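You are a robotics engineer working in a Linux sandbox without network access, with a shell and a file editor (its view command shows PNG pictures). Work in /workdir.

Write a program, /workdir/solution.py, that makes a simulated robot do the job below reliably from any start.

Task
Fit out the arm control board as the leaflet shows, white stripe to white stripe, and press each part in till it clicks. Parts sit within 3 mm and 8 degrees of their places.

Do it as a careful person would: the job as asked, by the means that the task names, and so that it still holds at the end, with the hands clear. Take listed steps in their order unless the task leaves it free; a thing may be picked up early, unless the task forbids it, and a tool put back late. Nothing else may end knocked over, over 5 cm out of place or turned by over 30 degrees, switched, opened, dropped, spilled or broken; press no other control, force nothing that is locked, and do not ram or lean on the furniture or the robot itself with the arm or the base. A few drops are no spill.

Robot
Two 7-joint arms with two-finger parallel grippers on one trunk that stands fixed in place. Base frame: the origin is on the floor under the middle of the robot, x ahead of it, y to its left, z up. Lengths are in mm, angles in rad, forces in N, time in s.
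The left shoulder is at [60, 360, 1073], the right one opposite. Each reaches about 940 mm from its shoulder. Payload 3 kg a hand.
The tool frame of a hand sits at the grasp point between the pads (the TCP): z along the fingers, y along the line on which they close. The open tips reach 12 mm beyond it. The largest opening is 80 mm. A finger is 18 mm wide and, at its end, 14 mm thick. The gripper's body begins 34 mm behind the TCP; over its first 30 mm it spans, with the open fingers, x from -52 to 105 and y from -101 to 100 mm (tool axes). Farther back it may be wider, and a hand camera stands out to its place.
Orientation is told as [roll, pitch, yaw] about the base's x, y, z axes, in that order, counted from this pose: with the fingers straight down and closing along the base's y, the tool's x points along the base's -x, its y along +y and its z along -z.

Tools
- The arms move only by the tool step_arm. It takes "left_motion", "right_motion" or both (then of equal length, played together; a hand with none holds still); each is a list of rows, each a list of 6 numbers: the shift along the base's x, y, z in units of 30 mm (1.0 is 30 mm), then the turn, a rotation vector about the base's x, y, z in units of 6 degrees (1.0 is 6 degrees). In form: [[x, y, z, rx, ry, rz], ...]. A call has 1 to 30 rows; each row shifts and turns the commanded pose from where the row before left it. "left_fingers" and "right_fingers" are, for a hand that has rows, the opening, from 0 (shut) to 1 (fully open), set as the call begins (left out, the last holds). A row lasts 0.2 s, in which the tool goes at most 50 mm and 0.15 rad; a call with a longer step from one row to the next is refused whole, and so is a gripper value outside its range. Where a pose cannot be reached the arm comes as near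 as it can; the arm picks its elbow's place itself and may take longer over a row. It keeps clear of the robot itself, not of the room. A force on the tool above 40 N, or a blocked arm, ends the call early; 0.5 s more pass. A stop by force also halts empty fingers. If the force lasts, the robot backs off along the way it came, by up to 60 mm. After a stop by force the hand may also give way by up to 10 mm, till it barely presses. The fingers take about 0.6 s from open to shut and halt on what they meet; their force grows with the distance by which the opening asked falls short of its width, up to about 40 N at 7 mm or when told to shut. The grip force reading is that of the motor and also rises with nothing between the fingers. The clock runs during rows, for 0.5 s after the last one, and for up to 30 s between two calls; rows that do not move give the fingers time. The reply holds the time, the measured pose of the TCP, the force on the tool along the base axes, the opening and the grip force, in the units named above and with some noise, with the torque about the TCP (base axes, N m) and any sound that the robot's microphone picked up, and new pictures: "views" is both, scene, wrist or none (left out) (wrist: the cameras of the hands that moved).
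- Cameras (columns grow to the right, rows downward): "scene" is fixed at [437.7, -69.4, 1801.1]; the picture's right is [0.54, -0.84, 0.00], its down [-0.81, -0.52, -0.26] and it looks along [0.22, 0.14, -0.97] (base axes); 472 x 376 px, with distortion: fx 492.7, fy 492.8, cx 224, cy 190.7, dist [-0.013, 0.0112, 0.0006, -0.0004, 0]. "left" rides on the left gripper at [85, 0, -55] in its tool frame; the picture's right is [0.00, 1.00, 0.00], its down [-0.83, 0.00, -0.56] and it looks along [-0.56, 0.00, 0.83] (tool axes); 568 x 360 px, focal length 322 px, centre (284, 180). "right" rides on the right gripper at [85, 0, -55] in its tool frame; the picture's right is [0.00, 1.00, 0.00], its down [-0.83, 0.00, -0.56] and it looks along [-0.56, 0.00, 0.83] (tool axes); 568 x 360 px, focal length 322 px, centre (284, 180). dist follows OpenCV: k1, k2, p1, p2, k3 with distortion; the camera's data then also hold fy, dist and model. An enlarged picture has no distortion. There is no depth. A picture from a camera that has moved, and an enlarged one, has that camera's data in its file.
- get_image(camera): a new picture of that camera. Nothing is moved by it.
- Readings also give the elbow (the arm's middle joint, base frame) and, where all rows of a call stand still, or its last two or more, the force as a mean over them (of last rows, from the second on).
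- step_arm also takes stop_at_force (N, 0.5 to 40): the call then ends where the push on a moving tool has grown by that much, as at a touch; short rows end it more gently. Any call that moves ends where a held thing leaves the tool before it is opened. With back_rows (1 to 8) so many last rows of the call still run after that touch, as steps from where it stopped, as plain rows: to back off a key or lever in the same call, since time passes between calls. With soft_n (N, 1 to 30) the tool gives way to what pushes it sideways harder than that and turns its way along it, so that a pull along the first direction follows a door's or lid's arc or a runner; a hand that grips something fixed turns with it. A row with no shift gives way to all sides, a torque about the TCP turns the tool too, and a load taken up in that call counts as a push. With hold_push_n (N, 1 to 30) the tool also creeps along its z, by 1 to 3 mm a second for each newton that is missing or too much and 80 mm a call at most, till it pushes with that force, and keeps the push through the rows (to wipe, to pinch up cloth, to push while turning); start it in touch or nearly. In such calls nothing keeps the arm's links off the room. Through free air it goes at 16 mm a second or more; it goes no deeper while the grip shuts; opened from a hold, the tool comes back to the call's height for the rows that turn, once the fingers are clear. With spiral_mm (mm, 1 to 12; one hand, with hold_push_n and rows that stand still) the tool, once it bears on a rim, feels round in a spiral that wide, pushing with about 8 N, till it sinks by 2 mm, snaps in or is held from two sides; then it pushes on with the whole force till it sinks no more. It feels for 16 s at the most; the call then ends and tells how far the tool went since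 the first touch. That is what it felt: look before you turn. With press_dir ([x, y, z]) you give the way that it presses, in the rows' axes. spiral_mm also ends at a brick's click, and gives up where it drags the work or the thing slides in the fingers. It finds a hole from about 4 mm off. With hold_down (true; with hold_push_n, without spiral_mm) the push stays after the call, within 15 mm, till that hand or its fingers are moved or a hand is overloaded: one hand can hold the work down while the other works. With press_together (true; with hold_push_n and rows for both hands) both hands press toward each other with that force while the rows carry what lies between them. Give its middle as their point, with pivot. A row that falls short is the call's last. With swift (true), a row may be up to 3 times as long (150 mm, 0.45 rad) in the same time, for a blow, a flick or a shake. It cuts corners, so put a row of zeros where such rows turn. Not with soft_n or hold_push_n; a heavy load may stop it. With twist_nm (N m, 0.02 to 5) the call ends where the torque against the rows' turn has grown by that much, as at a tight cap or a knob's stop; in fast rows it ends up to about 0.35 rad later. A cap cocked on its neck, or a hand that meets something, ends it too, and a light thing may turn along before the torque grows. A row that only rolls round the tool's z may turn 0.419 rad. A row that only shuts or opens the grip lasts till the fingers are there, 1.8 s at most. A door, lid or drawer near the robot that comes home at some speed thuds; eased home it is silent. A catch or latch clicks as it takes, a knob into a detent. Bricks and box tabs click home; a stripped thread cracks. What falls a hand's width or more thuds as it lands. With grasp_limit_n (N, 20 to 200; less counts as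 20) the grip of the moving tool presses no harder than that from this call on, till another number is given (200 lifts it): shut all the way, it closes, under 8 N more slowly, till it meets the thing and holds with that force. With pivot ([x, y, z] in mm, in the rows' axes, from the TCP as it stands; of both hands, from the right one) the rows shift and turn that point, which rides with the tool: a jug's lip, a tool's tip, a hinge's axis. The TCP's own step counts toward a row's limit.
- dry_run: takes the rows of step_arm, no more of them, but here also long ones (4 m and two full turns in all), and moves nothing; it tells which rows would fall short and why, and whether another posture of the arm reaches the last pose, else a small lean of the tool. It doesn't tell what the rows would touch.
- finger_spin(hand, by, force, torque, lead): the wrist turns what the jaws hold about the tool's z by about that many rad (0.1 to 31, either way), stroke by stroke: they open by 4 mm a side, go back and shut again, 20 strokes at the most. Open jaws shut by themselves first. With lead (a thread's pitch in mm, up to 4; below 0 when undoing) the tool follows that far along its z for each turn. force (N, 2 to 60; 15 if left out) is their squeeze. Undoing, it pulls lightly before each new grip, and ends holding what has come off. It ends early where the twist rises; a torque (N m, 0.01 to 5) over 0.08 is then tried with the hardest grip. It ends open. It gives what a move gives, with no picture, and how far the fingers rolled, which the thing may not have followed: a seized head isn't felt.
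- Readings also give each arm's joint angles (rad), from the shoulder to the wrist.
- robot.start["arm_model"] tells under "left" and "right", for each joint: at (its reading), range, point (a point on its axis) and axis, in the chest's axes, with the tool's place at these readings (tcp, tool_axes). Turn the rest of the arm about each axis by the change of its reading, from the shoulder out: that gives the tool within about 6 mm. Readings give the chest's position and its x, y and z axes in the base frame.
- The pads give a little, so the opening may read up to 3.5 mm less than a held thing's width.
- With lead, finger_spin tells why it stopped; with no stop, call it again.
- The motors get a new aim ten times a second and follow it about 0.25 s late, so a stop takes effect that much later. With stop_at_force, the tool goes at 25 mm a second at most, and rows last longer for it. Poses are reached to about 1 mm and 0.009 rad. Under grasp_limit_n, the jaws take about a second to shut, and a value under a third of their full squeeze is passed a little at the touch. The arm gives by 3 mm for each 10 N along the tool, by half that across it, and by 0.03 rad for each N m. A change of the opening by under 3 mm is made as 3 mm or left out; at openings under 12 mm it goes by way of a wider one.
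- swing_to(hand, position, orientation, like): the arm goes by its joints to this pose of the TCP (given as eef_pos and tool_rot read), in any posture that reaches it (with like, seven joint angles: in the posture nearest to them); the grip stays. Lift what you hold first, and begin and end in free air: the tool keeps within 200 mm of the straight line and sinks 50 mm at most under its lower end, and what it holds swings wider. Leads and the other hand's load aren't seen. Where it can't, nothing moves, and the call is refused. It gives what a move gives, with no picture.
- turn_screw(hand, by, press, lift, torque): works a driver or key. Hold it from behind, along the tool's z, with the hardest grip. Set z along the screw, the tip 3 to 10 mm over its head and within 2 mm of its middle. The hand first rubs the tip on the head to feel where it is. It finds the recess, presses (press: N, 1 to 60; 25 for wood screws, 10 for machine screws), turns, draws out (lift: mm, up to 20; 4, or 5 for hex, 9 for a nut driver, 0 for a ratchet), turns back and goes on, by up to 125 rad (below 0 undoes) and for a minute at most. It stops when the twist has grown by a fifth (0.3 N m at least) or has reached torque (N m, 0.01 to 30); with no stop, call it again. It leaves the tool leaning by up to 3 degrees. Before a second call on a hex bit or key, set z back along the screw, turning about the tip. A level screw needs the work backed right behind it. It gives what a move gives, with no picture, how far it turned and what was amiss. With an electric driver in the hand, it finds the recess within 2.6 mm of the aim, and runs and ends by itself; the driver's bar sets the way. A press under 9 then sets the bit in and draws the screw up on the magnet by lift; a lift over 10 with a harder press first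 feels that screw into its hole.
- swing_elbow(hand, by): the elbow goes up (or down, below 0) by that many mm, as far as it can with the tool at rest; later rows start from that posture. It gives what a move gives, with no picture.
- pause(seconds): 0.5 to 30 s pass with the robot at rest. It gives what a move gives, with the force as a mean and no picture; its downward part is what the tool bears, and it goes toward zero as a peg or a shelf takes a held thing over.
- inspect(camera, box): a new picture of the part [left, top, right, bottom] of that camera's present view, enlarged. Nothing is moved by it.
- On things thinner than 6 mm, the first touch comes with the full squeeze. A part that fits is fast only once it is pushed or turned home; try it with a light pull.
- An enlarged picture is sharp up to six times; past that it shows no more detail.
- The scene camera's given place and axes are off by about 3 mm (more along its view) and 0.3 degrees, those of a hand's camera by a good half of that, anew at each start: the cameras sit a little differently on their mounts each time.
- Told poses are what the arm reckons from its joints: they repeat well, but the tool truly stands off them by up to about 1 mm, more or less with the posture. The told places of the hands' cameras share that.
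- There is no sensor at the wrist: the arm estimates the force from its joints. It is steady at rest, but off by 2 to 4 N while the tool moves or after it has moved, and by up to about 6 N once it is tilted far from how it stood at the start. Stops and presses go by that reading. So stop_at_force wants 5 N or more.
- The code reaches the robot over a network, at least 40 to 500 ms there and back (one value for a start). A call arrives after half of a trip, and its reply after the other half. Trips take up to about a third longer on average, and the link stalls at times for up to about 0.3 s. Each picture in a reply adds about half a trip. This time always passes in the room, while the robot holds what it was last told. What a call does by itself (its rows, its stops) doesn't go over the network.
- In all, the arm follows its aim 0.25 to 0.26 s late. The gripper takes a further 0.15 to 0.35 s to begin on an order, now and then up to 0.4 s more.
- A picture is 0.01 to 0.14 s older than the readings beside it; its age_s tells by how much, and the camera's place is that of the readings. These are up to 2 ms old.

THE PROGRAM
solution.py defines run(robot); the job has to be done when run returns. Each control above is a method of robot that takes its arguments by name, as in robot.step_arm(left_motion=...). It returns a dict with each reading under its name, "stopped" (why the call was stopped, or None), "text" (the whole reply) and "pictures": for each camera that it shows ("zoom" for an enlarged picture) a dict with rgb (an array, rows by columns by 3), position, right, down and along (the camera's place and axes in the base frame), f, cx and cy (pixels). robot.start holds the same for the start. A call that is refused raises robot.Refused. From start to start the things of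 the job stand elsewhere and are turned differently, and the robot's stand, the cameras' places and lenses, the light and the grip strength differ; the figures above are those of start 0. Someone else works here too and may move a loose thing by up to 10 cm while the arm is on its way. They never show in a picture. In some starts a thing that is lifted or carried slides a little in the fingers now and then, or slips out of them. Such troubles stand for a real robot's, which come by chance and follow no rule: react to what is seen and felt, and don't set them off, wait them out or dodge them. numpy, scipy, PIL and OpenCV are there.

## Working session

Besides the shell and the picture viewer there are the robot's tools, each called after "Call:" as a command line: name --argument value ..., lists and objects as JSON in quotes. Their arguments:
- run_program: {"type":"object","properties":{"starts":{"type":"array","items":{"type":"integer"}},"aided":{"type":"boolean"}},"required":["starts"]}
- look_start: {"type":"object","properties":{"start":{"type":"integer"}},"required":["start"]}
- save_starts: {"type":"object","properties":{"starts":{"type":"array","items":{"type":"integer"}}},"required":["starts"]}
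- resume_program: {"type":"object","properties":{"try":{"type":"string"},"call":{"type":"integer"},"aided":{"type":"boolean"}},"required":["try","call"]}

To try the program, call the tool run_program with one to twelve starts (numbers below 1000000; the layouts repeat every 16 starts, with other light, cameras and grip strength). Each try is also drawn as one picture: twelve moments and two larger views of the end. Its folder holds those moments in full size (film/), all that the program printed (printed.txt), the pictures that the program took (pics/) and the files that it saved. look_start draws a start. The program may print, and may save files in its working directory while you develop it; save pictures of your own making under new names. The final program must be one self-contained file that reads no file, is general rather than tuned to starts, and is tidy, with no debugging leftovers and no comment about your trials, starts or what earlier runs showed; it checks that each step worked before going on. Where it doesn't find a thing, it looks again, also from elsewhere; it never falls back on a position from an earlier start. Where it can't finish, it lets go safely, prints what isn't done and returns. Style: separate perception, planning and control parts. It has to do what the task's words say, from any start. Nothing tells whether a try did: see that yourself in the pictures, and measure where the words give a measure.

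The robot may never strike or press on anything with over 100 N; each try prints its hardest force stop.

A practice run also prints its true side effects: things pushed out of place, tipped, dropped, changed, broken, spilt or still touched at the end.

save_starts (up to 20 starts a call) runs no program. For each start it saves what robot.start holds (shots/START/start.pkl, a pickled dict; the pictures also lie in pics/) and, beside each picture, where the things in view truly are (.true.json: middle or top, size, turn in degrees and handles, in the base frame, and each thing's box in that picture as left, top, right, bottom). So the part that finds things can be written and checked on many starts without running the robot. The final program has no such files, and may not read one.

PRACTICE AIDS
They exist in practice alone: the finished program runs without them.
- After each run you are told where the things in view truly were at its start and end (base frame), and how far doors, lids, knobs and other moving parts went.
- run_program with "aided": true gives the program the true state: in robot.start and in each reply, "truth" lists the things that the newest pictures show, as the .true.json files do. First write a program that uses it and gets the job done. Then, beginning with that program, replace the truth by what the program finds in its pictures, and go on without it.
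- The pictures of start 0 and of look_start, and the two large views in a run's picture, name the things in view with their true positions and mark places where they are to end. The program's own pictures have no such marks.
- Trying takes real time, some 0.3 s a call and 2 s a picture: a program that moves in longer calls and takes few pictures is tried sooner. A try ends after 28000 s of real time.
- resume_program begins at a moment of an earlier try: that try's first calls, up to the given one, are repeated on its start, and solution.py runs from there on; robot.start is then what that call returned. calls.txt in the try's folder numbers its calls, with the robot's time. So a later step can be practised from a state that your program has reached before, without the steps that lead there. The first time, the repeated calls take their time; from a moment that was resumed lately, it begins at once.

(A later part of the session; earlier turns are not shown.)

```bash
cd /workdir; cat src/55_grasp.py
```

```text
PLAY, GIVE, LEAST_OPENING = 2.0, 2.0, 12.5
STANDOFF = 45.0


@dataclass
class Grasps:
    """Rows of grasps.

    tools: the hand's pose in the frame of the part.  family: shared by grasps that differ by a shift alone.
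    area: what each pad bears on.  lever: how far that lies beside the axis along which the part is pressed home.
    """
    tools: np.ndarray
    width: np.ndarray
    family: np.ndarray
    area: np.ndarray
    lever: np.ndarray
    cost: np.ndarray
    number: np.ndarray

    @staticmethod
    def stack(groups):
        columns = [np.concatenate(column) for column in zip(*groups)]
        return Grasps(*columns, np.arange(len(columns[0])))

    def __getitem__(self, index):
        return Grasps(*(column[index] for column in vars(self).values()))

    def __len__(self):
        return len(self.width)

    def charged(self, cost):
        """The grasps at a higher cost, cheapest first, without those that cost too much."""
        total = self.cost + cost
        order = np.argsort(total, kind="stable")
        return replace(self, cost=total)[order[total[order] < 50]]

    def hands(self, play=PLAY):
        """The boxes that the hand fills while it closes from some play on each side."""
        opening = np.maximum(self.width + 2 * play, LEAST_OPENING)
        return hand_boxes(opening, (opening - self.width) / 2).placed(self.tools)


def pad_points():
    """Points on a pad's face, as (x, z), with the area that each stands for; two grooves cross the face."""
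    x, z = (a.ravel() for a in np.meshgrid(np.arange(-8.25, 8.3, 1.1), np.arange(-5.1, 11.5, 1.1)))
    area = 1.21 * np.where((np.abs(x) < 3) | (np.abs(z - 3) < 3), 0.4, 1.0) * (np.abs(x) + z < 17.8)
    return np.column_stack([x, z]), area


@cache
def grasps_of(kind):
    """All grasps in which the pads squeeze two opposite faces of a part and touch nothing else of it."""
    points, areas = pad_points()
    found = []
    faces = [(Boxes.from_limits(box), "xyz".index(name)) for box, names in kind.grips for name in names]
    for (box, axis), angle in itertools.product(faces, range(0, 360, 15)):
        closing = np.eye(3)[axis]
        along = from_rotvec(np.radians(angle) * closing) @ np.roll(closing, 1)
        axes = np.column_stack([np.cross(closing, along), closing, along])
        step = (1.0 if angle % 90 == 0 else 1.5) * (2 if kind is FAN else 1)
        wide, _, deep = box.half @ np.abs(axes)
        sideways = np.arange(0, wide + 6.5, step)
        depths = deep - 0.45 - TIP - step * np.arange(-8 // step, 2 * deep / step)
        offsets = np.array(list(itertools.product(np.r_[-sideways[:0:-1], sideways], depths)))
        spots = (offsets[:, None] + points) @ axes[:, ::2].T
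        bearing = np.clip(np.where(closing, 9, box.half - np.abs(spots)).min(2) + 0.5, 0, 1) * areas
        area = bearing.sum(1)
        middle = box.centre + (bearing[..., None] * spots).sum(1) / np.maximum(area, 1e-6)[:, None]
        lever = np.linalg.norm(middle[:, :2] * (1, 1) if axis < 2 else np.full((len(area), 1), 99.0), axis=1)
        tools, width = pose(box.centre + offsets @ axes[:, ::2].T, axes), 2 * box.half[axis]
        hand = Boxes.from_limits(hand_limits(width + 12.4, 6) + (-0.8, 0.8, 0, 0, -30, 0.6))
        good = area > 7
        good[good] = gaps(hand.placed(tools[good]), kind.boxes, 1).min(1) > 0
        for roll in (0, 180):
            same = np.ones(good.sum())
            found.append((tools[good] @ pose(rotation=turn("z", roll)), width * same, len(found) * same,
                          area[good], lever[good], 0 * same))
    return Grasps.stack(found)


def pinches_of(part):
    """Grasps from above across whatever stands out of a part as it lies, good enough to move it elsewhere."""
    shape = part.kind.shape
    points = np.vstack([shape.corners, shape.edge_points[:900]]) - shape.middle
    leans = ((0, 0), (0, 18), (0, -18), (0, 35), (0, -35), (15, 0), (-15, 0), (30, 0), (-30, 0))
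    found = []
    for yaw, tilt in itertools.product(np.arange(0, 180, 7.5), leans):
        axes = part.pose[:3, :3].T @ Rotation.from_euler("ZXY", (yaw, *tilt), degrees=True).as_matrix() @ DOWNWARD
        x, y, z = (points @ axes).T
        depths = z.max() - 0.4 - TIP - np.array([0, 1, 2, 3.5, 5, 7, 9, 12])
        offsets = np.array(list(itertools.product(np.arange(-8, 9, 2.0), depths)))
        beside, ahead = np.abs(x - offsets[:, :1]), z - offsets[:, 1:]
        on_pad = (beside < PAD_HALF + 0.7) & (ahead > PAD_BACK) & (ahead < TIP + 0.5)
        well_on = (beside < PAD_HALF - 1.6) & (ahead > PAD_BACK + 2) & (ahead < TIP - 1.3)
        reach, spans = [], []
        for outward in pair(y):
            reach.append(np.where(on_pad, outward, -99).max(1))
            touch = well_on & (outward > reach[-1][:, None] - 0.7)
            spans.append([[np.where(touch, way * along, -999).max(1) for way in pair(1)] for along in (x, z)])
        first, second = np.array(spans)
        apart = np.linalg.norm((-first - second[:, ::-1]).max(1).clip(0), axis=0)
        width = reach[0] + reach[1]
        skew = np.degrees(np.arctan2(apart, width))
        good = (skew < 33) & (width > 4) & (width < 66)
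        middles = np.column_stack([offsets[:, 0], (reach[1] - reach[0]) / 2, offsets[:, 1]])
        tools, width = pose(shape.middle + middles[good] @ axes.T, axes), width[good]
        cost = (skew / 20) ** 2 + (offsets[:, 0] / 10) ** 2 + 0.07 * (depths[0] - offsets[:, 1])
        cost = cost[good] + 1 + (tilt[0] / 35) ** 2
        for roll in (0, 180):
            same = np.ones(len(width))
            found.append((tools @ pose(rotation=turn("z", roll)), width, len(found) * same, 30 * same, 99 * same, cost))
    return Grasps.stack(found)


def tightness(gap, scale):
    """Cost of passing things at a gap; none from 2.5 times the scale on."""
    return np.where(gap > 0.15 * scale, (scale / np.maximum(gap, 1e-3) - 0.4).clip(0), np.inf)


def crowding(hands, obstacles):
    """Cost of hands among obstacles.  The fingertips may come down very near what lies below them."""
    cost = np.full(len(hands.centre), np.inf)
    obstacles = obstacles.near(hands.centre[:, 0].mean(0), 330) if len(cost) else obstacles
    free = np.flatnonzero(gaps(hands[:, :4], obstacles, 1).min(1, initial=1) > 0.2)
    raised = hands[free]
    raised.centre[:, :4] += 3 * UP
    gap = gaps(raised, obstacles, 10)
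    cost[free] = tightness(gap[:, :8].min(1, initial=9), 1.25) + tightness(gap[:, 8:].min(1, initial=99) - 1.5, 3.3)
    return cost


def strain(arm, tools, obstacles):
    """Cost of reaching these poses and of backing off from them."""
    ends = np.concatenate([tools, shifted(backed(tools, 25), 25 * UP)])
    joints, room = arm.chain.solve(ends)
    clear = gaps(arm_boxes(arm, ends, joints, hand_boxes(20)[:0]), obstacles, 20).min(1)
    room = np.where(clear > 12, room, -1).reshape(2, -1).min(0)
    across = (-arm.sign * tools[:, 1, 3] - 170).clip(0) / 120
    return np.where(room > 0.04, 4 * (0.3 - room).clip(0) + across, np.inf)


def by_family(grasps, judge):
    """A cost judged on the first grasp of each family alone."""
    if not len(grasps):
        return np.zeros(0)
    _, first, member = np.unique(grasps.family, return_index=True, return_inverse=True)
    return judge(grasps[first])[member]


def lean(tools):
    """How far the fingers point away from straight down, in degrees."""
    return np.degrees(np.arccos(np.clip(-tools[..., 2, 2], -1, 1)))


def picking_grasps(arm, part, grasps, obstacles):
    """Those of the grasps by which an arm can pick a part up."""
    tilt = lean(part.pose @ grasps.tools)
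    grasps = grasps.charged(np.where(tilt < 62, 0.5 * (tilt / 40) ** 2 + 22 / grasps.area, np.inf))
    grasps = grasps.charged(by_family(grasps, lambda some: strain(arm, part.pose @ some.tools, obstacles)))
    return grasps.charged(crowding(replace(grasps, tools=part.pose @ grasps.tools).hands(), obstacles))


def pressing_grasps(arm, grasps, seat_poses, obstacles):
    """Those of the grasps with which an arm can press a part into one of these poses."""
    tilt = lean(grasps.tools)
    grasps = grasps.charged(np.where(tilt < 47, (tilt / 30) ** 2 + 50 / grasps.area + (grasps.lever / 4) ** 2, np.inf))
    grasps = grasps[grasps.cost < 7]
    costs = []
    for frame in seat_poses:
        cost = by_family(grasps, lambda some: strain(arm, frame @ some.tools, obstacles))
        near = np.isfinite(cost)
        cost[near] += crowding(replace(grasps, tools=frame @ grasps.tools)[near].hands(2.5), obstacles)
        costs.append(cost)
    return grasps.charged(np.min(costs, 0))


def plan_station(giver, taker, give, take, bench):
    """A pose of the part at which both arms can hold it with these grasps, and its cost; None if there is none."""
    across = unit(take.tools[:3, 2] - give.tools[:3, 2])
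    above = unit(-take.tools[:3, 2] - give.tools[:3, 2] + 1e-3 * (give.tools[:3, 0] + give.tools[:3, 1]))
    above = unit(above - across * (above @ across))
    level = np.array([giver.sign * np.cross(across, above), giver.sign * across, above])
    angles = list(itertools.product((0, -25, 25, -50, 50), (0, -20, 20), range(0, 360, 20)))
    rotations = Rotation.from_euler("ZXY", angles, degrees=True).as_matrix() @ level
    rotations = rotations[np.maximum(lean(rotations @ give.tools[:3, :3]), lean(rotations @ take.tools[:3, :3])) < 102]
    obstacles = bench.obstacles()
    hands = [hand_boxes(grasp.width + 12) for grasp in (give, take)]
    for height in (110, 150, 200):
        places = apply(bench.board, [(-110, 0, height), (-30, 0, height)])
        places[:, 1] *= 0.3
        frames = pose(places[:, None], rotations).reshape(-1, 4, 4)
        for grasp, hand in zip((give, take), hands):
            frames = frames[gaps(hand.placed(frames @ grasp.tools), obstacles, 20).min(1, initial=20) > 16]
        cost, arms = np.zeros(len(frames)), []
        for arm, grasp, hand in zip((giver, taker), (give, take), hands):
            if not len(frames):
                break
            tools = np.concatenate([frames @ grasp.tools, backed(frames @ grasp.tools, STANDOFF)])
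            joints, room = arm.chain.solve(tools)
            arms.append(arm_boxes(arm, tools[:len(frames)], joints[:len(frames)], hand))
            clear = gaps(arms[-1][:, -2:], obstacles, 20).min(1) > 18
            room = room.reshape(2, -1).min(0)
            away = np.abs(joints[:len(frames)] - arm.chain.REST).sum(1)
            cost += np.where(clear & (room > 0.1), 3 * (0.4 - room).clip(0) + 0.05 * away, np.inf)
        for index in np.argsort(cost)[:12]:
            ours, theirs = (boxes[index] for boxes in arms)
            if cost[index] < 9 and min(gaps(ours[-2:], theirs, 30).min(), gaps(theirs[-2:], ours, 30).min()) > 20:
                return frames[index], cost[index] + (height - 110) / 200
    return None


@dataclass
class Pass:
    """A hand-over: the two grasps, and the pose of the part meanwhile."""
    give: Grasps
    take: Grasps
    station: np.ndarray
    cost: float


def holding_boxes(grasp):
    """The boxes, in the part's frame, that a hand fills while it holds a part and lets go of it."""
    return hand_boxes(grasp.width + 6, 3 + GIVE / 2).placed(grasp.tools)


def meeting_cost(holding, takes):
    """Cost of the nearness of one hand, given as boxes in the part's frame, to the hands of other grasps."""
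    gap = gaps(takes.hands(3.0), holding, 8)
    return tightness(gap[:, :8].min(1, initial=9) - 0.6, 1.3) + tightness(gap[:, 8:].min(1, initial=9) - 2, 2.0)


def thinned(grasps, count):
    """At most so many of the grasps of each family, spread over the cheapest of each sideways offset or depth."""
    local = np.round((grasps.tools[:, None, :3, 3] @ grasps.tools[:, :3, :3])[:, 0, ::2], 1)
    keep = np.zeros(len(grasps), bool)
    for column in local.T:
        keep[np.unique(np.column_stack([grasps.family, column]), axis=0, return_index=True)[1]] = True
    return grasps[keep][:count]


def plan_pass(giver, taker, gives, takes, bench, ceiling=12.0):
    """The cheapest hand-over from one of these grasps to one of those; None if none stays below the ceiling."""
    takes, pairs, best = thinned(takes, 400), [], ceiling
    for give in thinned(gives, 500):
        rivals = takes[give.cost + takes.cost < min(best + 0.8, ceiling)]
        if not len(rivals):
            break
        rivals = rivals[rivals.tools[:, :3, 2] @ give.tools[:3, 2] < 0.3]
        rivals = rivals.charged(give.cost + meeting_cost(holding_boxes(give), rivals))
        for index in np.unique(rivals.family, return_index=True)[1]:
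            pairs.append((rivals.cost[index], give, rivals[index]))
            best = min(best, rivals.cost[index])
    plan, tried = None, set()
    for cost, give, take in sorted(pairs, key=lambda entry: entry[0]):
        if cost + 0.3 > (plan.cost if plan else ceiling) or len(tried) > 7:
            break
        if (give.family, take.family) not in tried:
            tried.add((give.family, take.family))
            station = plan_station(giver, taker, give, take, bench)
            if station and (plan is None or cost + station[1] < plan.cost):
                plan = Pass(give, take, station[0], cost + station[1])
    return plan
```

```bash
cd /workdir; cat src/57_plan.py
```

```text
RESERVE = 1.2


def openness(points, sides, bodies):
    """For each side, the share of the points that the bodies do not hide from there."""
    origins, rays = np.repeat(points, len(sides), 0), np.tile(sides, (len(points), 1))
    hidden = np.zeros(len(rays), bool)
    for shape, frame in bodies:
        hidden |= shape.cast(apply(inverse(frame), origins), rays @ frame[:3, :3])[0] < 250
    return 1 - hidden.reshape(len(points), -1).mean(0)


def novelty(target, sides, eyes):
    """For each side, the sine of its angle with the nearest line of sight that was used already."""
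    return np.linalg.norm(np.cross(sides[:, None], unit(np.array(eyes) - target)), axis=2).min(1)


def remoteness(tools, tool):
    """How far each of some poses lies from one pose; four degrees count as a millimetre."""
    cosine = ((tools[:, :3, :3] * tool[:3, :3]).sum((1, 2)) - 1) / 2
    return np.linalg.norm(tools[:, :3, 3] - tool[:3, 3], axis=1) + np.degrees(np.arccos(cosine.clip(-1, 1))) / 4


def shunning(grasps, failures):
    """The grasps, at a higher cost where they are like those that failed."""
    return grasps.charged(sum((1.5 * (remoteness(grasps.tools, tool) < 7) for tool in failures), 0.0))


def grasp_of(arm):
    """The grasp in which an arm holds its part, as one row."""
    tool, grasps = inverse(arm.held.pose), grasps_of(arm.held.kind)
    off = remoteness(grasps.tools, tool) + (np.abs(grasps.width - arm.opening - GIVE) - 2).clip(0)
    grasp = replace(grasps[[off.argmin()]], tools=tool[None])
    return grasp if off.min() < 6 else replace(grasp, width=np.array([arm.opening + GIVE]), lever=np.array([99.0]))


def plan_presses(arm, seat, bench, failures):
    """The grasps with which an arm can fill a seat."""
    poses = shifted(seat.poses(bench.board), -RESERVE * UP)
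    return pressing_grasps(arm, shunning(grasps_of(seat.kind), failures), poses, bench.obstacles())


def plan_press(arm, seat, bench, failures):
    """The pose in which an arm can press the part that it holds into a seat; None if its grasp does not allow it."""
    grasp, best = shunning(grasp_of(arm), failures), (9.0, None)
    for frame in seat.poses(bench.board):
        usable = pressing_grasps(arm, grasp, [shifted(frame, 0.3 * UP)], bench.obstacles())
        if len(usable) and usable.cost[0] < best[0]:
            best = usable.cost[0], frame
    return best[1]


@dataclass
class Fetch:
    """A part to pick up, and how; aside tells that it is only to be laid elsewhere."""
    arm: "Arm"
    part: Part
    grasp: Grasps
    cost: float
    aside: bool = False


def is_pinned(part, bench):
    """Whether another loose part lies over this one."""
    raised = part.kind.boxes.placed(shifted(part.pose, np.arange(0, 40, 4)[:, None] * UP))
    clear = [gaps(raised, other.boxes, 1).min(1) for other in bench.loose if other is not part]
    return any(gap.min() < min(gap[0], 0) - 2 for gap in clear)


def plan_fetch(seat, parts, arms, bench, failures, ceiling):
    """The best way to pick up one of these parts so that it gets to the seat with one hand-over at most."""
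    presses = {arm: plan_presses(arm, seat, bench, failures) for arm in arms}
    grasps = shunning(grasps_of(seat.kind), failures)
    options = [(arm, part, picking_grasps(arm, part, grasps, bench.obstacles([part])))
               for part in parts if not is_pinned(part, bench) for arm in arms]
    options = sorted((option for option in options if len(option[2])), key=lambda option: option[2].cost[0])
    plan = None
    for arm, part, picks in options:
        _, ours, theirs = np.intersect1d(picks.number, presses[arm].number, return_indices=True)
        direct = picks[ours].charged(presses[arm].cost[theirs])
        if len(direct) and direct.cost[0] < ceiling:
            plan, ceiling = Fetch(arm, part, direct[0], direct.cost[0]), direct.cost[0]
    for arm, part, picks in options:
        if ceiling > 3.5 and len(presses[arm.other]):
            passing = plan_pass(arm, arm.other, picks, presses[arm.other], bench, ceiling - 0.5)
            if passing and passing.cost + 0.5 < ceiling:
                plan, ceiling = Fetch(arm, part, passing.give, passing.cost + 0.5), passing.cost + 0.5
    return plan


def plan_removal(parts, arms, bench, failures, ceiling):
    """The best way to pick up the first of these parts that can be picked up at all, to lay it elsewhere."""
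    for part in parts:
        if is_pinned(part, bench):
            continue
        obstacles, plans = bench.obstacles([part]), []
        for grasps, arm in itertools.product((grasps_of(part.kind), pinches_of(part)), arms):
            picks = picking_grasps(arm, part, shunning(grasps, failures), obstacles)
            if len(picks) and picks.cost[0] < ceiling:
                plans.append(Fetch(arm, part, picks[0], picks.cost[0], aside=True))
        if plans:
            return min(plans, key=lambda plan: plan.cost)
    return None


def parts_near(parts, bench, reach):
    """The other loose parts that come within reach of these, nearest first."""
    boxes = Boxes.join([part.boxes for part in parts])
    apart = {other: gaps(other.boxes, boxes, reach).min() for other in bench.loose if other not in parts}
    return sorted((other for other in apart if apart[other] < reach), key=apart.get)


def plan_next_pick(seat, arms, bench, failures):
    """What to pick up next for a seat: its part, or else something that is in the way; None if nothing can be."""
    seated = Part(seat.kind, seat.poses(bench.board)[0])
    on_board = [part for part in parts_near([seated], bench, 25) if part.middle[2] > bench.board[2, 3]]
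    if on_board:
        return (plan_removal(on_board, arms, bench, failures, 30)
                or plan_removal(parts_near(on_board, bench, 60), arms, bench, failures, 30))
    parts = [part for part in bench.loose if part.kind is seat.kind]
    for ceiling in (7, 14):
        plan = (plan_fetch(seat, parts, arms, bench, failures, ceiling)
                or plan_removal([part for part in parts if not bench.lies_free(part)], arms, bench, failures, ceiling)
                or plan_removal(parts_near(parts, bench, 4 * ceiling), arms, bench, failures, ceiling))
        if plan:
            return plan
    return plan_removal(parts + parts_near([seated], bench, 100), arms, bench, failures, 30)


def plan_lift(arm, obstacles):
    """Two poses by which an arm lifts what it has just grasped, with the least rubbing on the things around."""
    tool, obstacles = arm.aim, obstacles.near(arm.aim[:3, 3], 250)
    sideways = directions(range(0, 360, 45), (0,))
    ways = []
    for nudge, way in itertools.product([0 * UP, *(4 * sideways), *(9 * sideways)], (UP, -tool[:3, 2])):
        first = shifted(tool, nudge + 1.5 * UP)
        probes = shifted(first, np.array([0, 3, 6, 10, 15, 21, 28, 36])[:, None] * way)
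        rubbing = (-gaps(arm.boxes.placed(probes), obstacles, 1).min(1) - 1).clip(0).max()
        ways.append((rubbing + 0.15 * np.linalg.norm(nudge), first, shifted(first, STANDOFF * way)))
    return min(ways, key=lambda way: way[0])[1:]


def wiggle(tool, centre):
    """Rows of poses that work a part round a small circle and twist it to and fro, to find the mouth of its socket."""
    angles = np.linspace(0, 3 * np.pi, 13)[1:]
    shifts = 2.5 * np.column_stack([np.cos(angles), np.sin(angles), 0 * angles])
    twists = turn("z", 2 * np.sin(angles * 4 / 3))
    return np.concatenate([pose(centre + shifts - twists @ centre, twists) @ tool, tool[None]])


def plan_put_down(arm, bench):
    """Tool poses, best first, at which the held part lies about flat on a free spot that both arms reach."""
    shape, held = arm.held.body
    spots = apply(bench.board, [(x, y, FOAM_TOP) for x in range(-115, 70, 20) for y in pair(PAD_MIDDLE)])
    reach = np.max([np.linalg.norm((spots - each.chain.points[0])[:, :2], axis=1) for each in (arm, arm.other)], 0)
    room = np.min([np.linalg.norm(spots - part.middle, axis=1) - part.kind.shape.radius for part in bench.loose]
                  + [np.full(len(spots), 200)], 0) - shape.radius
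    costs = (reach - 600).clip(0) / 80 + (60 - room).clip(0) / 8
    spots, costs = spots[np.argsort(costs)[:6]], np.sort(costs)[:6]
    leans = np.array(list(itertools.product(range(-45, 46, 5), repeat=2)))
    rotations = Rotation.from_euler("XY", leans, degrees=True).as_matrix() @ DOWNWARD
    middle = apply(held, shape.middle)
    lowest = np.vstack([apply(held, shape.corners), finger_shape(round(arm.opening + 10)).corners]) - middle
    heights = -(lowest @ rotations[:, 2].T).min(0)
    tumble = heights / 2.5 + (lean(rotations) / 40) ** 2
    tools, total = [], []
    for index, yaw in itertools.product(np.argsort(tumble)[[0, 3, 10]], range(0, 360, 30)):
        rotation = turn("z", yaw) @ rotations[index]
        tools.append(pose(spots + (heights[index] + 0.5) * UP - rotation @ middle, rotation))
        total.append(costs + tumble[index])
    tools, obstacles = np.concatenate(tools), bench.obstacles()
    total = (np.concatenate(total) + strain(arm, tools, obstacles) + 0.002 * remoteness(tools, arm.tool)
             + crowding(hand_boxes(arm.opening + 10).placed(shifted(tools, 1.5 * UP)), obstacles))
    return tools[np.argsort(total)[:np.isfinite(total).sum()]]
```

```bash
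cd /workdir; cat src/70_handle.py
```

```text
# Heights of a part over its seat: with its pins just above the socket, and clear of its neighbours.
HOVER, CLEAR = PIN_LENGTH + 3, 36.0
# What one arm keeps from the wrist and forearm of the other, beyond the usual margin.
BERTH = 45.0


class Handler:
    """Picks parts up, passes them on, lays them down and presses them home, and checks each move."""

    def __init__(self, arms, bench, scout):
        self.arms, self.bench, self.scout = arms, bench, scout

    def pick(self, plan):
        arm, part, grasp, bench = plan.arm, plan.part, plan.grasp, self.bench
        arm.other.park()
        arm.open(grasp.width + 2 * PLAY)
        if not arm.travel(backed(part.pose @ grasp.tools, STANDOFF)):
            raise Trouble("there was no way to the part")
        part = self.confirm(arm, part)
        if part is None:
            return
        tools = shifted(part.pose @ grasp.tools, np.arange(0, 2.1, 0.5)[:, None] * UP)
        hands = replace(grasp, tools=tools).hands()
        costs = crowding(hands, bench.obstacles([part])) + 0.5 * np.arange(len(tools))
        goal = tools[costs.argmin()]
        arm.move(backed(goal, 32), 12)
        arm.settle(backed(goal, 32))
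        left = arm.approach(goal)
        say('approach left', left, arm.force, costs)  #DBG
        bench.loose.remove(part)
        if left < 3:
            arm.shut()
        say('closed', arm.opening, 'width', grasp.width, arm.force)  #DBG
        if left >= 3 or not max(0.6 * grasp.width - 4, 1) < arm.opening < grasp.width + 2.5:
            arm.open(grasp.width + 2 * PLAY + 1)
            arm.move(backed(arm.aim, STANDOFF), 10)
            self.scout.track(part)
            raise Trouble("the fingers did not close on the part")
        arm.held = part.moved(inverse(arm.tool))
        first, second = plan_lift(arm, bench.obstacles())
        arm.play(np.concatenate([line(arm.aim, first, 3), line(first, second, 5)]), stop_at_force=15)
        self.examine(arm, [arm])

    def confirm(self, arm, part):
        """Looks at a part before it is grasped; gives it as this arm sees it, or None if things have changed."""
        bench = self.bench
        bench.loose.remove(part)
        view = arm.picture(part.middle, span_of(part.kind))
        own = view.among(bench.bodies())
        seen = measure(part.kind, part.pose, patches_of(part.kind, [own], part.middle), doubt=(1, 1, 1, 3, 3, 3))
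        show('confirm', seen, [view], part.middle, part)  #DBG
        if is_gone(part, own) and seen.support < 0.3:
            self.scout.survey([part.kind], part.middle)
            return None
        if not (seen.support > 0.3 and seen.likeness > 0.4 and seen.agrees(part, 3.0, 10)):
            self.scout.track(part)
            return None
        slack = [0.1] + [0.9] * len(part.views)
        part = replace(part, pose=fit(part.kind.shape, seen.pose, [own] + part.views, (2, 1, 0.7), slack=slack).pose)
        bench.loose.append(part)
        middle = apply(inverse(bench.board), part.middle)[:2]
        return None if self.scout.follow_up(view, middle, (45, 45), 0.4, bench.blemishes) else part

    def examine(self, holder, lookers, on_board=False):
        """Measures where a held part is, true for the first of the arms that look at it; gives it in the base frame."""
        self.check_hold(holder)
        expected = holder.held.moved(holder.tool)
        views = (self.board_views if on_board else self.close_views)(lookers, expected)
        part = find_again(expected, views, 0.2 if on_board else [0.1, 1.0][:len(views)])
        show('examine', part, views, expected.middle, expected)  #DBG
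        if part.support < 0.28:
            raise Trouble("the part could not be made out in the hand")
        holder.held = part.moved(inverse(holder.tool))
        return part

    def check_hold(self, arm):
        """If the fingers have shut on nothing, looks for the part that slipped from them."""
        if arm.opening > 0.8:
            return
        part, arm.held = arm.held.moved(arm.tool), None
        arm.move(backed(arm.aim, STANDOFF), 12, stop_at_force=10)
        arm.open(WIDEST)
        self.scout.survey([part.kind], part.middle)
        raise Trouble(f"the {part.kind.name} slipped from the fingers")

    def hand_over(self, giver, plan, takes):
        """Passes the held part to the other hand, with the planned grasp or one near it."""
        taker = giver.other
        taker.park()
        if not giver.travel(plan.station @ inverse(giver.held.pose)):
            raise Trouble("there was no way to the hand-over")
        taker.open(plan.take.width + 6)
        if not taker.travel(backed(plan.station @ plan.take.tools, STANDOFF)):
            raise Trouble("there was no way to the hand-over")
        part = self.examine(giver, [taker, giver])
        give = grasp_of(giver)[0]
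        takes = takes[(remoteness(takes.tools, inverse(part.pose) @ backed(taker.tool, -STANDOFF)) < 14)
                      & (takes.width == plan.take.width)]
        takes = takes.charged(meeting_cost(holding_boxes(give), takes))
        say('takes', len(takes), takes.cost[:1], takes.area[:1], 'planned', plan.take.cost, plan.take.area)  #DBG
        if not len(takes) or takes.cost[0] > plan.cost + 2:
            return
        goal = part.pose @ takes.tools[0]
        taker.move(backed(goal, 32), 12)
        taker.settle(backed(goal, 32))
        left = taker.approach(goal)
        if left < 3:
            taker.shut()
        say('take left', left, 'closed', taker.opening, 'width', takes.width[0], taker.force, giver.force)  #DBG
        if left >= 3 or not max(takes.width[0] - 4.5, 1) < taker.opening < takes.width[0] + 1.5:
            taker.open(takes.width[0] + 7)
            taker.move(backed(taker.aim, STANDOFF), 10)
            raise Trouble("the other hand did not close on the part")
        taker.held, giver.held = part.moved(inverse(taker.tool)), None
        giver.open(give.width + 5)
        giver.move(backed(giver.aim, STANDOFF), 5, stop_at_force=12)

    def put_down(self, arm):
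        """Lays the held part on a free spot, and looks how it came to lie."""
        arm.other.park()
        for goal in plan_put_down(arm, self.bench)[:5]:
            if arm.travel(shifted(goal, 30 * UP)):
                break
        else:
            raise Trouble("there was no place to lay the part")
        self.check_hold(arm)
        self.scout.track(self.release(arm, goal))

    def release(self, arm, goal):
        """Lowers the held part toward a goal till it touches, and lets go of it; gives it as it was then."""
        arm.approach(goal, 6)
        part, arm.held = arm.held.moved(arm.tool), None
        arm.open(arm.opening + GIVE + 8)
        arm.move(backed(arm.aim, STANDOFF), 8)
        return part

    def let_go(self, arm):
        """Frees a hand: on a chosen spot, or else on the middle of the foam pad on its own side."""
        with suppress(Trouble):
            self.put_down(arm)
        spot = pose(apply(self.bench.board, (0, arm.sign * PAD_MIDDLE, FOAM_TOP + TIP)), DOWNWARD)
        if arm.held and arm.travel(shifted(spot, 100 * UP)):
            self.release(arm, spot)

    def insert(self, arm, seat, home):
        """Brings the held part over its socket and presses it in; tells whether it is home."""
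        helper = arm.other
        helper.park()
        if not arm.travel(shifted(home, CLEAR * UP) @ inverse(arm.held.pose)):
            raise Trouble("there was no way to the socket")
        lookers = [arm, helper] if self.watch(helper, arm, home) else [arm]
        for _ in range(3):
            before = arm.held
            part = self.examine(arm, lookers, on_board=True)
            if not before.agrees(arm.held, 2.5, 6):
                arm.move(shifted(arm.aim, UP * max(home[2, 3] + CLEAR - part.pose[2, 3], 0)), 8)
                return False
            hover = shifted(home, HOVER * UP) @ inverse(arm.held.pose)
            distance, angle = difference(arm.tool, hover)
            say('hover off', (arm.tool - hover)[:3, 3], angle)  #DBG
            if distance > 8:
                above = shifted(hover, UP * (arm.tool - hover)[2, 3])
                arm.move(above, 8)
                if arm.approach(hover) > 3:
                    arm.move(above, 8)
                    raise Trouble("something is in the way of the part")
            arm.settle(hover, 0.35)
            if distance < 1.5 and angle < 2:
                break
        helper.park()
        self.press(arm, Part(seat.kind, home))
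        return True

    def watch(self, helper, arm, home):
        """Brings the other camera to where it sees the held part and its socket across the line of the own one."""
        part = Part(arm.held.kind, shifted(home, HOVER * UP))
        tool = part.pose @ inverse(arm.held.pose)
        sides = directions(range(0, 360, 20), (25, 38, 50))
        bodies = [(arm.body[0], tool)] + self.bench.screens() + self.bench.bodies()
        merits = (4 * openness(apply(part.pose, part.kind.shape.edge_points[:60]), sides, bodies)
                  + 3 * novelty(part.middle, sides, [(tool @ arm.mount)[:3, 3]]))
        lowered = arm_boxes(arm, shifted(tool, -5 * UP)[None], arm.joints[None], arm.boxes)[0]
        avoid = [lowered, lowered[-2:].grown(BERTH)]
        good = merits > merits.max() - 1.6
        return any(helper.face(part.middle, sides[good], distance, merits[good], avoid) for distance in (200, 260, 320))

    def press(self, arm, part):
        """Pushes the held part straight down, ever harder, till it clicks; then lets go and looks that it stays."""
        goal, slack, unloaded = part.pose @ inverse(arm.held.pose), (arm.aim - arm.tool)[:3, 3], arm.force
        arm.clicked, step, height = False, -10 * UP, np.inf
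        for _ in range(9):
            went = arm.move(shifted(arm.aim, step), 1.5, rest=2)
            hangs = (arm.tool - goal)[2, 3] > max(height - 0.6, 3)
            if went and hangs and not arm.clicked and (arm.force - unloaded)[2] < 25:
                say('   wiggle', (arm.tool - goal)[:3, 3], arm.force - unloaded)  #DBG
                went = arm.play(wiggle(arm.aim, part.middle), rest=2)
            load, height = arm.force - unloaded, (arm.tool - goal)[2, 3]
            say('   push', (arm.tool - goal)[:3, 3], load, f'{arm.opening:.1f}')  #DBG
            if arm.clicked or not went or load[2] > 33 or height < -3:
                break
            step = np.r_[np.clip(0.3 * load[:2], -2.5, 2.5), -np.clip((35 - load[2]) / 2.2, 1.5, 5)]
        arm.move(pose(arm.tool[:3, 3] + slack, arm.aim[:3, :3]), 4, rest=1)
        say('   eased', (arm.tool - goal)[:3, 3], arm.force - unloaded)  #DBG
        if not arm.clicked:
            arm.move(shifted(arm.aim, 30 * UP), 3, stop_at_force=25)
            raise Trouble("the part did not click")
        arm.held = None
        arm.open(arm.opening + GIVE + 4)
        arm.move(backed(arm.aim, STANDOFF), 5, stop_at_force=12)
        views = self.board_views([arm], part)
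        patches = patches_of(part.kind, views, part.middle)
        seen = measure(part.kind, part.pose, patches, doubt=(1, 1, 1, 2, 2, 2), slack=0.2)
        show('seated', seen, views, part.middle, part)  #DBG
        if seen.support < 0.3 and is_gone(part, views[0]):
            self.scout.survey([part.kind], part.middle)
            raise Trouble("the part did not stay in its socket")
        self.bench.fitted.append(part)

    def close_views(self, lookers, part):
        return [arm.picture(part.middle, 0.8 * span_of(part.kind)).among(self.bench.bodies()) for arm in lookers]

    def board_views(self, lookers, part):
        return [registered(view, self.bench.board) for view in self.close_views(lookers, part)]
```

```bash
cd /workdir; cat src/80_job.py
```

```text
# ======================================================================================
# The job
# ======================================================================================

class Job:
    """Fills the seats one by one; each move is chosen from what the hands hold and what lies where."""

    MOVES = 24

    def __init__(self, robot):
        self.bench = Bench()
        self.arms = [Arm(robot, side, self.bench) for side in ("left", "right")]
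        self.arms[0].other, self.arms[1].other = self.arms[::-1]
        self.scout = Scout(self.arms, self.bench)
        self.handler = Handler(self.arms, self.bench, self.scout)
        self.open_seats = [seat for step in STEPS for seat in step]
        self.failures, self.trying, self.aside, self.mishaps = [], None, False, 0

    def work(self):
        self.scout.prepare()
        self.scout.survey(rounds=2)
        for step in STEPS:
            for seat in step + step:
                if seat in self.open_seats and self.fill(seat):
                    self.open_seats.remove(seat)
            if any(seat in self.open_seats for seat in step):
                return

    def fill(self, seat):
        """Tells whether the seat could be filled."""
        self.failures = []
        for _ in range(self.MOVES):
            self.trying = None
            checkpoint(self)  #DBG
            try:
                if self.advance(seat):
                    return True
            except Trouble as trouble:
                print(f"{seat}: {trouble}")
                if isinstance(trouble, DeadEnd):
                    break
                if self.trying is not None:
                    self.failures.append(self.trying)
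                self.mishaps += 1
                self.aside |= self.mishaps > 2
        return False

    def advance(self, seat):
        """Makes the next move toward filling a seat; tells whether it is filled."""
        holder = next((arm for arm in self.arms if arm.held), None)
        if holder is None:
            self.fetch(seat)
            return False
        if holder.reading["stopped"]:
            holder.shut()
        self.handler.check_hold(holder)
        if holder.held.kind is seat.kind and not self.aside:
            home = plan_press(holder, seat, self.bench, self.failures)
            if home is not None:
                self.trying = inverse(holder.held.pose)
                say('INSERT', holder.side, str(seat))  #DBG
                return self.handler.insert(holder, seat, home)
            takes = plan_presses(holder.other, seat, self.bench, self.failures)
            plan = plan_pass(holder, holder.other, grasp_of(holder), takes, self.bench)
            if plan:
                self.trying = plan.take.tools
                say('PASS', holder.side, plan.cost, plan.station[:3, 3])  #DBG
                self.handler.hand_over(holder, plan, takes)
                return False
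        say('PUT DOWN', holder.side)  #DBG
        self.handler.put_down(holder)
        return False

    def fetch(self, seat):
        if not any(part.kind is seat.kind for part in self.bench.loose):
            self.scout.survey([seat.kind])
        if not any(part.kind is seat.kind for part in self.bench.loose):
            raise DeadEnd("no such part was found")
        plan = plan_next_pick(seat, self.arms, self.bench, self.failures)
        if plan is None:
            raise DeadEnd("no such part can be grasped")
        self.trying, self.aside, self.mishaps = plan.grasp.tools, plan.aside, 0
        say('PICK', plan.arm.side, plan.part.kind.name, plan.part.middle, 'cost', plan.cost, 'aside' * plan.aside, 'area', plan.grasp.area, 'lean', lean(plan.part.pose @ plan.grasp.tools))  #DBG
        self.handler.pick(plan)

    def finish(self):
        """Lays down what is still held, takes the hands away and tells what is not done."""
        for arm in self.arms:
            if arm.held:
                with suppress(Trouble):
                    self.handler.let_go(arm)
        _final(self)  #DBG
        for arm in self.arms:
            with suppress(Trouble):
                arm.park()
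        for seat in self.open_seats:
            print(f"Not done: {seat}")


def run(robot):
    job = Job(robot)
    try:
        job.work()
    except (Trouble, robot.Refused) as trouble:
        print(f"Stopped: {trouble}")
    finally:
        job.finish()
```

```bash
cd /workdir; cat src/60_arm.py src/65_scout.py
```

```text
# ======================================================================================
# Control
# ======================================================================================

class Trouble(Exception):
    """A step did not work out."""


class DeadEnd(Trouble):
    """A step that it is no use to try again as things lie."""


def camera_pose(picture):
    axes = np.array([picture["right"], picture["down"], picture["along"]]).T
    return pose(picture["position"], Rotation.from_matrix(axes).as_matrix())


class Arm:
    """One arm with its gripper and camera."""

    def __init__(self, robot, side, bench):
        self.robot, self.side, self.bench, self.sign = robot, side, bench, 1 if side == "left" else -1
        self.reading = robot.start
        chest = pose(robot.start["chest position"], np.array(robot.start["chest axes"]).T)
        self.chain = Chain(robot.start["arm_model"][side], chest)
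        self.aim = self.tool
        self.rest = pose((520, 700 * self.sign, 1010), DOWNWARD)
        self.lens = robot.start["pictures"][side]
        self.mount = self.told_mount = inverse(self.tool) @ camera_pose(self.lens)
        self.gains = np.ones(3, np.float32)
        self.held = None
        self.other = None
        self.clicked = False

    @property
    def tool(self):
        rotation = Rotation.from_euler("xyz", self.reading[self.side + "_tool_rot"]).as_matrix()
        return pose(self.reading[self.side + "_eef_pos"], rotation @ DOWNWARD)

    @property
    def joints(self):
        return np.array(self.reading[self.side + "_joint angles"])

    @property
    def opening(self):
        return self.reading[self.side + "_gripper_width"]

    @property
    def force(self):
        return np.array(self.reading[self.side + "_contact_force"])

    @property
    def boxes(self):
        """The hand with what it holds, in the tool frame."""
        return Boxes.join([hand_boxes(self.opening)] + ([self.held.boxes] if self.held else []))

    @property
    def body(self):
        """The hand as it hides things; pads that hold something are taken a little nearer together."""
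        return hand_shape(round(self.opening - (1.4 if self.held else 0))), self.tool

    def obstacles(self):
        other = self.other
        other_arm = arm_boxes(other, other.tool[None], other.joints[None], other.boxes)[0]
        return Boxes.join([self.bench.obstacles(), other_arm])

    def command(self, control, **options):
        try:
            self.reading = self.other.reading = control(**options)
        except self.robot.Refused as refusal:
            raise Trouble(f"a move was refused: {refusal}") from None
        self.clicked |= any(line.startswith("heard") and ("snap" in line or "click" in line)
                            for line in self.reading["text"].splitlines())

    def motion(self, poses):
        """The rows of a call that lead from the present aim through these poses."""
        steps = np.concatenate([self.aim[None], poses])
        turns = np.degrees(rotvec(steps[1:, :3, :3] @ np.swapaxes(steps[:-1, :3, :3], 1, 2)))
        return {self.side + "_motion": np.hstack([np.diff(steps[:, :3, 3], axis=0) / 30, turns / 6]).tolist()}

    def can_follow(self, poses):
        """Whether the robot expects to get through rows of poses without meeting itself or a joint's limit."""
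        every = int(np.ceil(len(poses) / MOST_ROWS))
        with suppress(self.robot.Refused):
            return "fall short" not in self.robot.dry_run(**self.motion(poses[::-every][::-1]))["text"]
        return False

    def play(self, poses, opening=None, rest=0, **options):
        """Moves through rows of poses; tells whether all of them ran."""
        poses = np.concatenate([poses, np.repeat(poses[-1:], rest, 0)])
        if opening is not None:
            options[self.side + "_fingers"] = float(np.clip(opening / WIDEST, 0, 1))
        for first in range(0, len(poses), MOST_ROWS):
            rows = poses[first:first + MOST_ROWS]
            self.command(self.robot.step_arm, **self.motion(rows), **options)
            distance, angle = difference(self.tool, rows[-1])
            astray = distance > 15 + np.linalg.norm(self.force) or angle > 4
            if astray or self.reading["stopped"] or "out of reach" in self.reading["text"]:
                say('short', self.side, distance, angle, self.joints, self.tool[:3, 3])  #DBG
                self.aim = self.tool
                return False
            self.aim = rows[-1]
        return True

    def move(self, goal, shift=ROW_SHIFT, **options):
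        return self.play(line(self.aim, goal, shift), **options)

    def settle(self, goal, tolerance=0.5, tries=4):
        """Steers the measured pose onto a goal in free air."""
        for _ in range(tries):
            tool = self.tool
            distance, angle = difference(tool, goal)
            if distance < tolerance and angle < 0.6:
                break
            gain = 1.0 if distance > 1.5 else 0.7
            spin = from_rotvec(rotvec(goal[:3, :3] @ tool[:3, :3].T) * (1.0 if angle > 0.6 else 0.3))
            if not self.move(pose(self.aim[:3, 3] + gain * (goal - tool)[:3, 3], spin @ self.aim[:3, :3]), 15, rest=1):
                raise Trouble("the hand was stopped")

    def drive(self, goal, avoid=()):
        """Goes to a pose by a free way; tells whether it got there."""
        for _ in range(2):
            if difference(self.tool, self.aim)[0] > 1.3:
                self.aim = self.tool
            routes = plan_routes(self, goal, Boxes.join([self.obstacles(), *avoid]))
            rows = next(filter(self.can_follow, routes), None)
            if rows is None:
                say('no route', self.side, self.tool[:3, 3], goal[:3, 3], self.joints)  #DBG
                return False
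            if self.play(rows, rest=1):
                return True
            if self.reading["stopped"]:
                raise Trouble("the arm was stopped on its way")
        return False

    def travel(self, goal, avoid=()):
        """Goes to a pose, by way of the rest pose if the arm's posture bars the direct ways."""
        if self.drive(goal, avoid):
            return True
        if difference(self.tool, self.rest)[0] < 10 or self.chain.solve(goal[None])[1][0] < 0:
            return False
        self.park()
        return self.drive(goal, avoid)

    def park(self):
        """Takes the hand up and out to its own side, with the arm in its usual posture."""
        if difference(self.tool, self.rest)[0] > 10 and not self.drive(self.rest):
            self.move(backed(self.aim, 30), 10, stop_at_force=12)
            x, _, z = self.aim[:3, 3]
            self.move(shifted(self.aim, UP * max(1060 - z, 0)), 10, stop_at_force=12)
            self.move(shifted(self.aim, (min(560 - x, 0), 0, 0)), 10, stop_at_force=12)
        usual = self.chain.solve(self.rest[None])[0][0]
        if np.abs(self.joints - usual).max() > 0.6:
            say('swing', self.side, self.joints, self.tool[:3, 3])  #DBG
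            self.command(self.robot.swing_to, hand=self.side, position=self.rest[:3, 3].tolist(),
                         orientation=[0, 0, 0], like=usual.tolist())
            self.aim = self.tool
            say('swung', self.joints, self.tool[:3, 3])  #DBG

    def face(self, target, sides, distance, merits=0.0, avoid=()):
        """Brings the camera to look at a target from one of these sides; tells whether it could."""
        tools = plan_viewpoints(self, target, sides, distance, Boxes.join([self.obstacles(), *avoid]), merits)
        return any(self.travel(tool, avoid) for tool in tools[:5])

    def open(self, opening):
        opening = min(max(opening, LEAST_OPENING), WIDEST)
        if abs(opening - self.opening) > 0.7:
            self.play(self.aim[None], opening, rest=1)

    def shut(self):
        self.play(self.aim[None], 0, rest=1)

    def approach(self, goal, force=8.0):
        """Goes straight to a goal, slowly at the end, till a touch; gives the distance that was left."""
        tool = self.tool
        goal_aim = pose((goal + self.aim - tool)[:3, 3], goal[:3, :3] @ tool[:3, :3].T @ self.aim[:3, :3])
        distance = difference(self.aim, goal_aim)[0]
        near = blend(self.aim, goal_aim, [max(1 - 8 / max(distance, 1), 0)])[0]
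        self.play(np.concatenate([line(self.aim, near, 4.5), line(near, goal_aim, 1.0)]), rest=1, stop_at_force=force)
        return difference(self.tool, goal)[0]

    def picture(self, target=None, span=None):
        """A view, enlarged so that its height takes in the span around a target."""
        if target is None:
            picture = self.robot.get_image(camera=self.side)["pictures"][self.side]
        else:
            local = apply(inverse(self.tool @ self.mount), target)
            size = np.array(self.lens["rgb"].shape[1::-1])
            half = size / 2 * np.clip(span * self.lens["f"] / local[2] / size[1], 1 / 6, 1)
            centre = np.array([self.lens["cx"], self.lens["cy"]]) + self.lens["f"] * local[:2] / local[2]
            centre = np.clip(centre, half, size - half)
            box = [int(round(edge)) for edge in (*(centre - half), *(centre + half))]
            picture = self.robot.inspect(camera=self.side, box=box)["pictures"]["zoom"]
        camera = camera_pose(picture) @ inverse(self.told_mount) @ self.mount
        screens = [self.body, self.other.body] + self.bench.screens()
        return View(picture, camera, self.gains, screens, self.bench.ground())

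    def calibrate(self):
        """Finds how the camera truly sits on the hand, from the open fingers; tells whether it could."""
        views = [self.picture(apply(self.tool, (0, y, 0)), 36) for y in pair(45)]
        for view in views:
            view.camera, view.screens = inverse(self.tool) @ view.camera, []
        fitted = fit(finger_shape(80), np.eye(4), views, (7, 3, 1.2, 0.6), (2, 2, 3, 0.15, 0.15, 0.15), slack=0.02)
        say('calibrate', self.side, fitted.pose[:3, 3], fitted.support)  #DBG
        if fitted.support > 0.45:
            self.mount = inverse(fitted.pose) @ self.mount
        return fitted.support > 0.45


ABOVE = np.vstack([UP, directions(range(0, 360, 45), (80,))])
SLANTED = directions(range(0, 360, 30), (48, 60))


def span_of(kind):
    return 140 if kind is FAN else 95


class Scout:
    """Looks at the bench with the hand cameras and keeps the record of it true."""

    def __init__(self, arms, bench):
        self.arms, self.bench = arms, bench

    def prepare(self):
        """Tunes both cameras, and finds the board and the leaflet that stands behind it."""
        views = []
        for arm in self.arms[::-1]:
            arm.other.park()
            self.tune(arm)
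            for azimuth in (180, 70 * arm.sign):
                if arm.face(self.bench.board[:3, 3], directions(azimuth + np.array([0, -25, 25]), (60, 70)), 230):
                    views.append(arm.picture())
                    views[-1].screens = [arm.body, arm.other.body]
            fitted = fit(BOARD, self.bench.board, views, (10, 4, 1.5), (10, 10, 10, 0.02, 0.02, 3), slack=0.7)
            say('board', fitted.pose[:3, 3], np.degrees(rotvec(fitted.pose[:3, :3])), fitted.support, fitted.shifts.ravel())  #DBG
            if fitted.support < 0.3:
                raise Trouble("the board could not be measured")
            self.bench.board = fitted.pose
        for distance, aside in ((380, 0), (430, 60), (340, -60)):
            arm = self.aim(apply(self.bench.board, (265, aside, 111)), directions((180, 165, 195), (30, 40)), distance)
            self.bench.leaflet = arm and find_leaflet(arm.picture(), self.bench.board)
            if self.bench.leaflet is not None:
                break

    def tune(self, arm):
        """Gets a camera's colours and place right, and the board's rough pose if it is not known yet."""
        calibrated = False
        for x, y in ((600, 0), (620, 120), (620, -120), (520, 0), (720, 0)):
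            target = np.array([x, y, 750.0]) if self.bench.board is None else self.bench.board[:3, 3] + (x - 640, y, 0)
            if not arm.face(target, ABOVE, 400):
                continue
            view = arm.picture()
            gains = white_balance(view.rgb)
            if gains is None:
                continue
            arm.gains = view.gains = gains
            calibrated = calibrated or arm.calibrate()
            if self.bench.board is None:
                self.bench.board = find_board(view)
                say('rough board', self.bench.board is not None and self.bench.board[:3, 3])  #DBG
            if calibrated and self.bench.board is not None:
                return
        if self.bench.board is None:
            raise Trouble("the board was not found")

    def aim(self, target, sides, distance, merits=0.0):
        """The arm whose camera now looks at a target; None if neither can."""
        for arm in sorted(self.arms, key=lambda arm: np.linalg.norm((arm.tool[:3, 3] - target)[:2])):
            if not arm.held and len(plan_viewpoints(arm, target, sides, distance, self.bench.obstacles())):
                arm.other.park()
                if arm.face(target, sides, distance, merits):
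                    return arm
        return None

    def inspect(self, point, span=95):
        """Looks at a point from above and from the sides till it is plain what lies there, and records that."""
        views, part = [], None
        for sides in (ABOVE, SLANTED, SLANTED, SLANTED, SLANTED):
            around_it = point + 9 * directions(range(0, 360, 45), (0,))
            merits = 4 * openness(around_it, sides, self.bench.screens() + self.bench.bodies())
            merits += 4 * novelty(point, sides, [view.eye for view in views]) if views else sides[:, 2] // 1
            arm = self.aim(point, sides, 210, merits)
            if arm is None:
                continue
            views.append(arm.picture(point, span).among(self.bench.bodies()))
            if len(views) < 2:
                continue
            part = recognise(views, point, self.bench.unfinished())
            show('inspect', part, views, point)  #DBG
            if part and span < span_of(part.kind) and part.likeness > 0.45:
                return self.inspect(part.middle, span_of(part.kind))
            if part is None or part.certain or len(views) == 4 or part.score < 60 * len(views):
                break
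            point = part.middle
        if part is None or not part.plausible:
            return None
        others = [other for other in self.bench.loose if np.linalg.norm(other.middle - part.middle) > 7]
        self.bench.loose = others + [part]
        return part

    def comb(self, middle, half_size, sides=ABOVE):
        """Looks over an area, given on the board's axes: forgets the parts that left it and records new ones."""
        bench = self.bench
        arm = self.aim(apply(bench.board, (*middle, MAT_TOP)), sides, 390, sides[:, 2] // 1)
        if arm is None:
            return
        counts = np.ceil(np.divide(half_size, (75, 105)))
        tiles = {}
        for cell in itertools.product(*(np.arange(1 - count, count, 2) / count for count in counts)):
            centre = tuple(middle + np.multiply(cell, half_size))
            tiles[centre] = arm.picture(apply(bench.board, (*centre, MAT_TOP)), 180)
        for part, view in itertools.product(bench.loose, tiles.values()):
            if part in bench.loose and is_gone(part, view.among(bench.bodies([part]))):
                say('gone', part.kind.name, part.middle)  #DBG
                bench.loose.remove(part)
        tried, half_tile = [], np.divide(half_size, counts) + 22
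        for centre, view in tiles.items():
            while self.follow_up(view, centre, half_tile, 0.15 if bench.missing() else 0.3, tried):
                pass

    def follow_up(self, view, middle, half_size, least, tried):
        """Inspects the strongest spot not yet tried at which a view shows something unknown; tells if there was one."""
        spots = strange_spots(view.among(self.bench.bodies()), self.bench.board, middle, half_size)
        spots = [(strength, point) for strength, point in spots
                 if strength > least and all(np.linalg.norm(point - other) > 12 for other in tried)]
        if spots:
            tried.append(max(spots, key=lambda spot: spot[0])[1])
            say('spot', max(spot[0] for spot in spots), tried[-1])  #DBG
            self.inspect(tried[-1])
        return bool(spots)

    def track(self, part):
        """Finds a part that is not on the record, where it was last or else around there."""
        found = self.inspect(part.middle, span_of(part.kind))
        if found is None or found.kind is not part.kind:
            self.survey([part.kind], part.middle)

    def survey(self, kinds=KINDS, near=None, rounds=3):
        """Searches, first near a point if one is given, till all the parts of these kinds are known."""
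        areas = [((-45, 180 * side), (215, 195), sides) for sides in
                 [ABOVE, directions((165, 180, 195), (62,)), directions((60, 90, 270, 300), (65,))][:rounds]
                 for side in (1, -1)]
        if near is not None:
            areas.insert(0, (apply(inverse(self.bench.board), near)[:2], (140, 140), ABOVE))
        for area in areas:
            if not set(kinds) & set(self.bench.missing()):
                return
            self.comb(*area)
```

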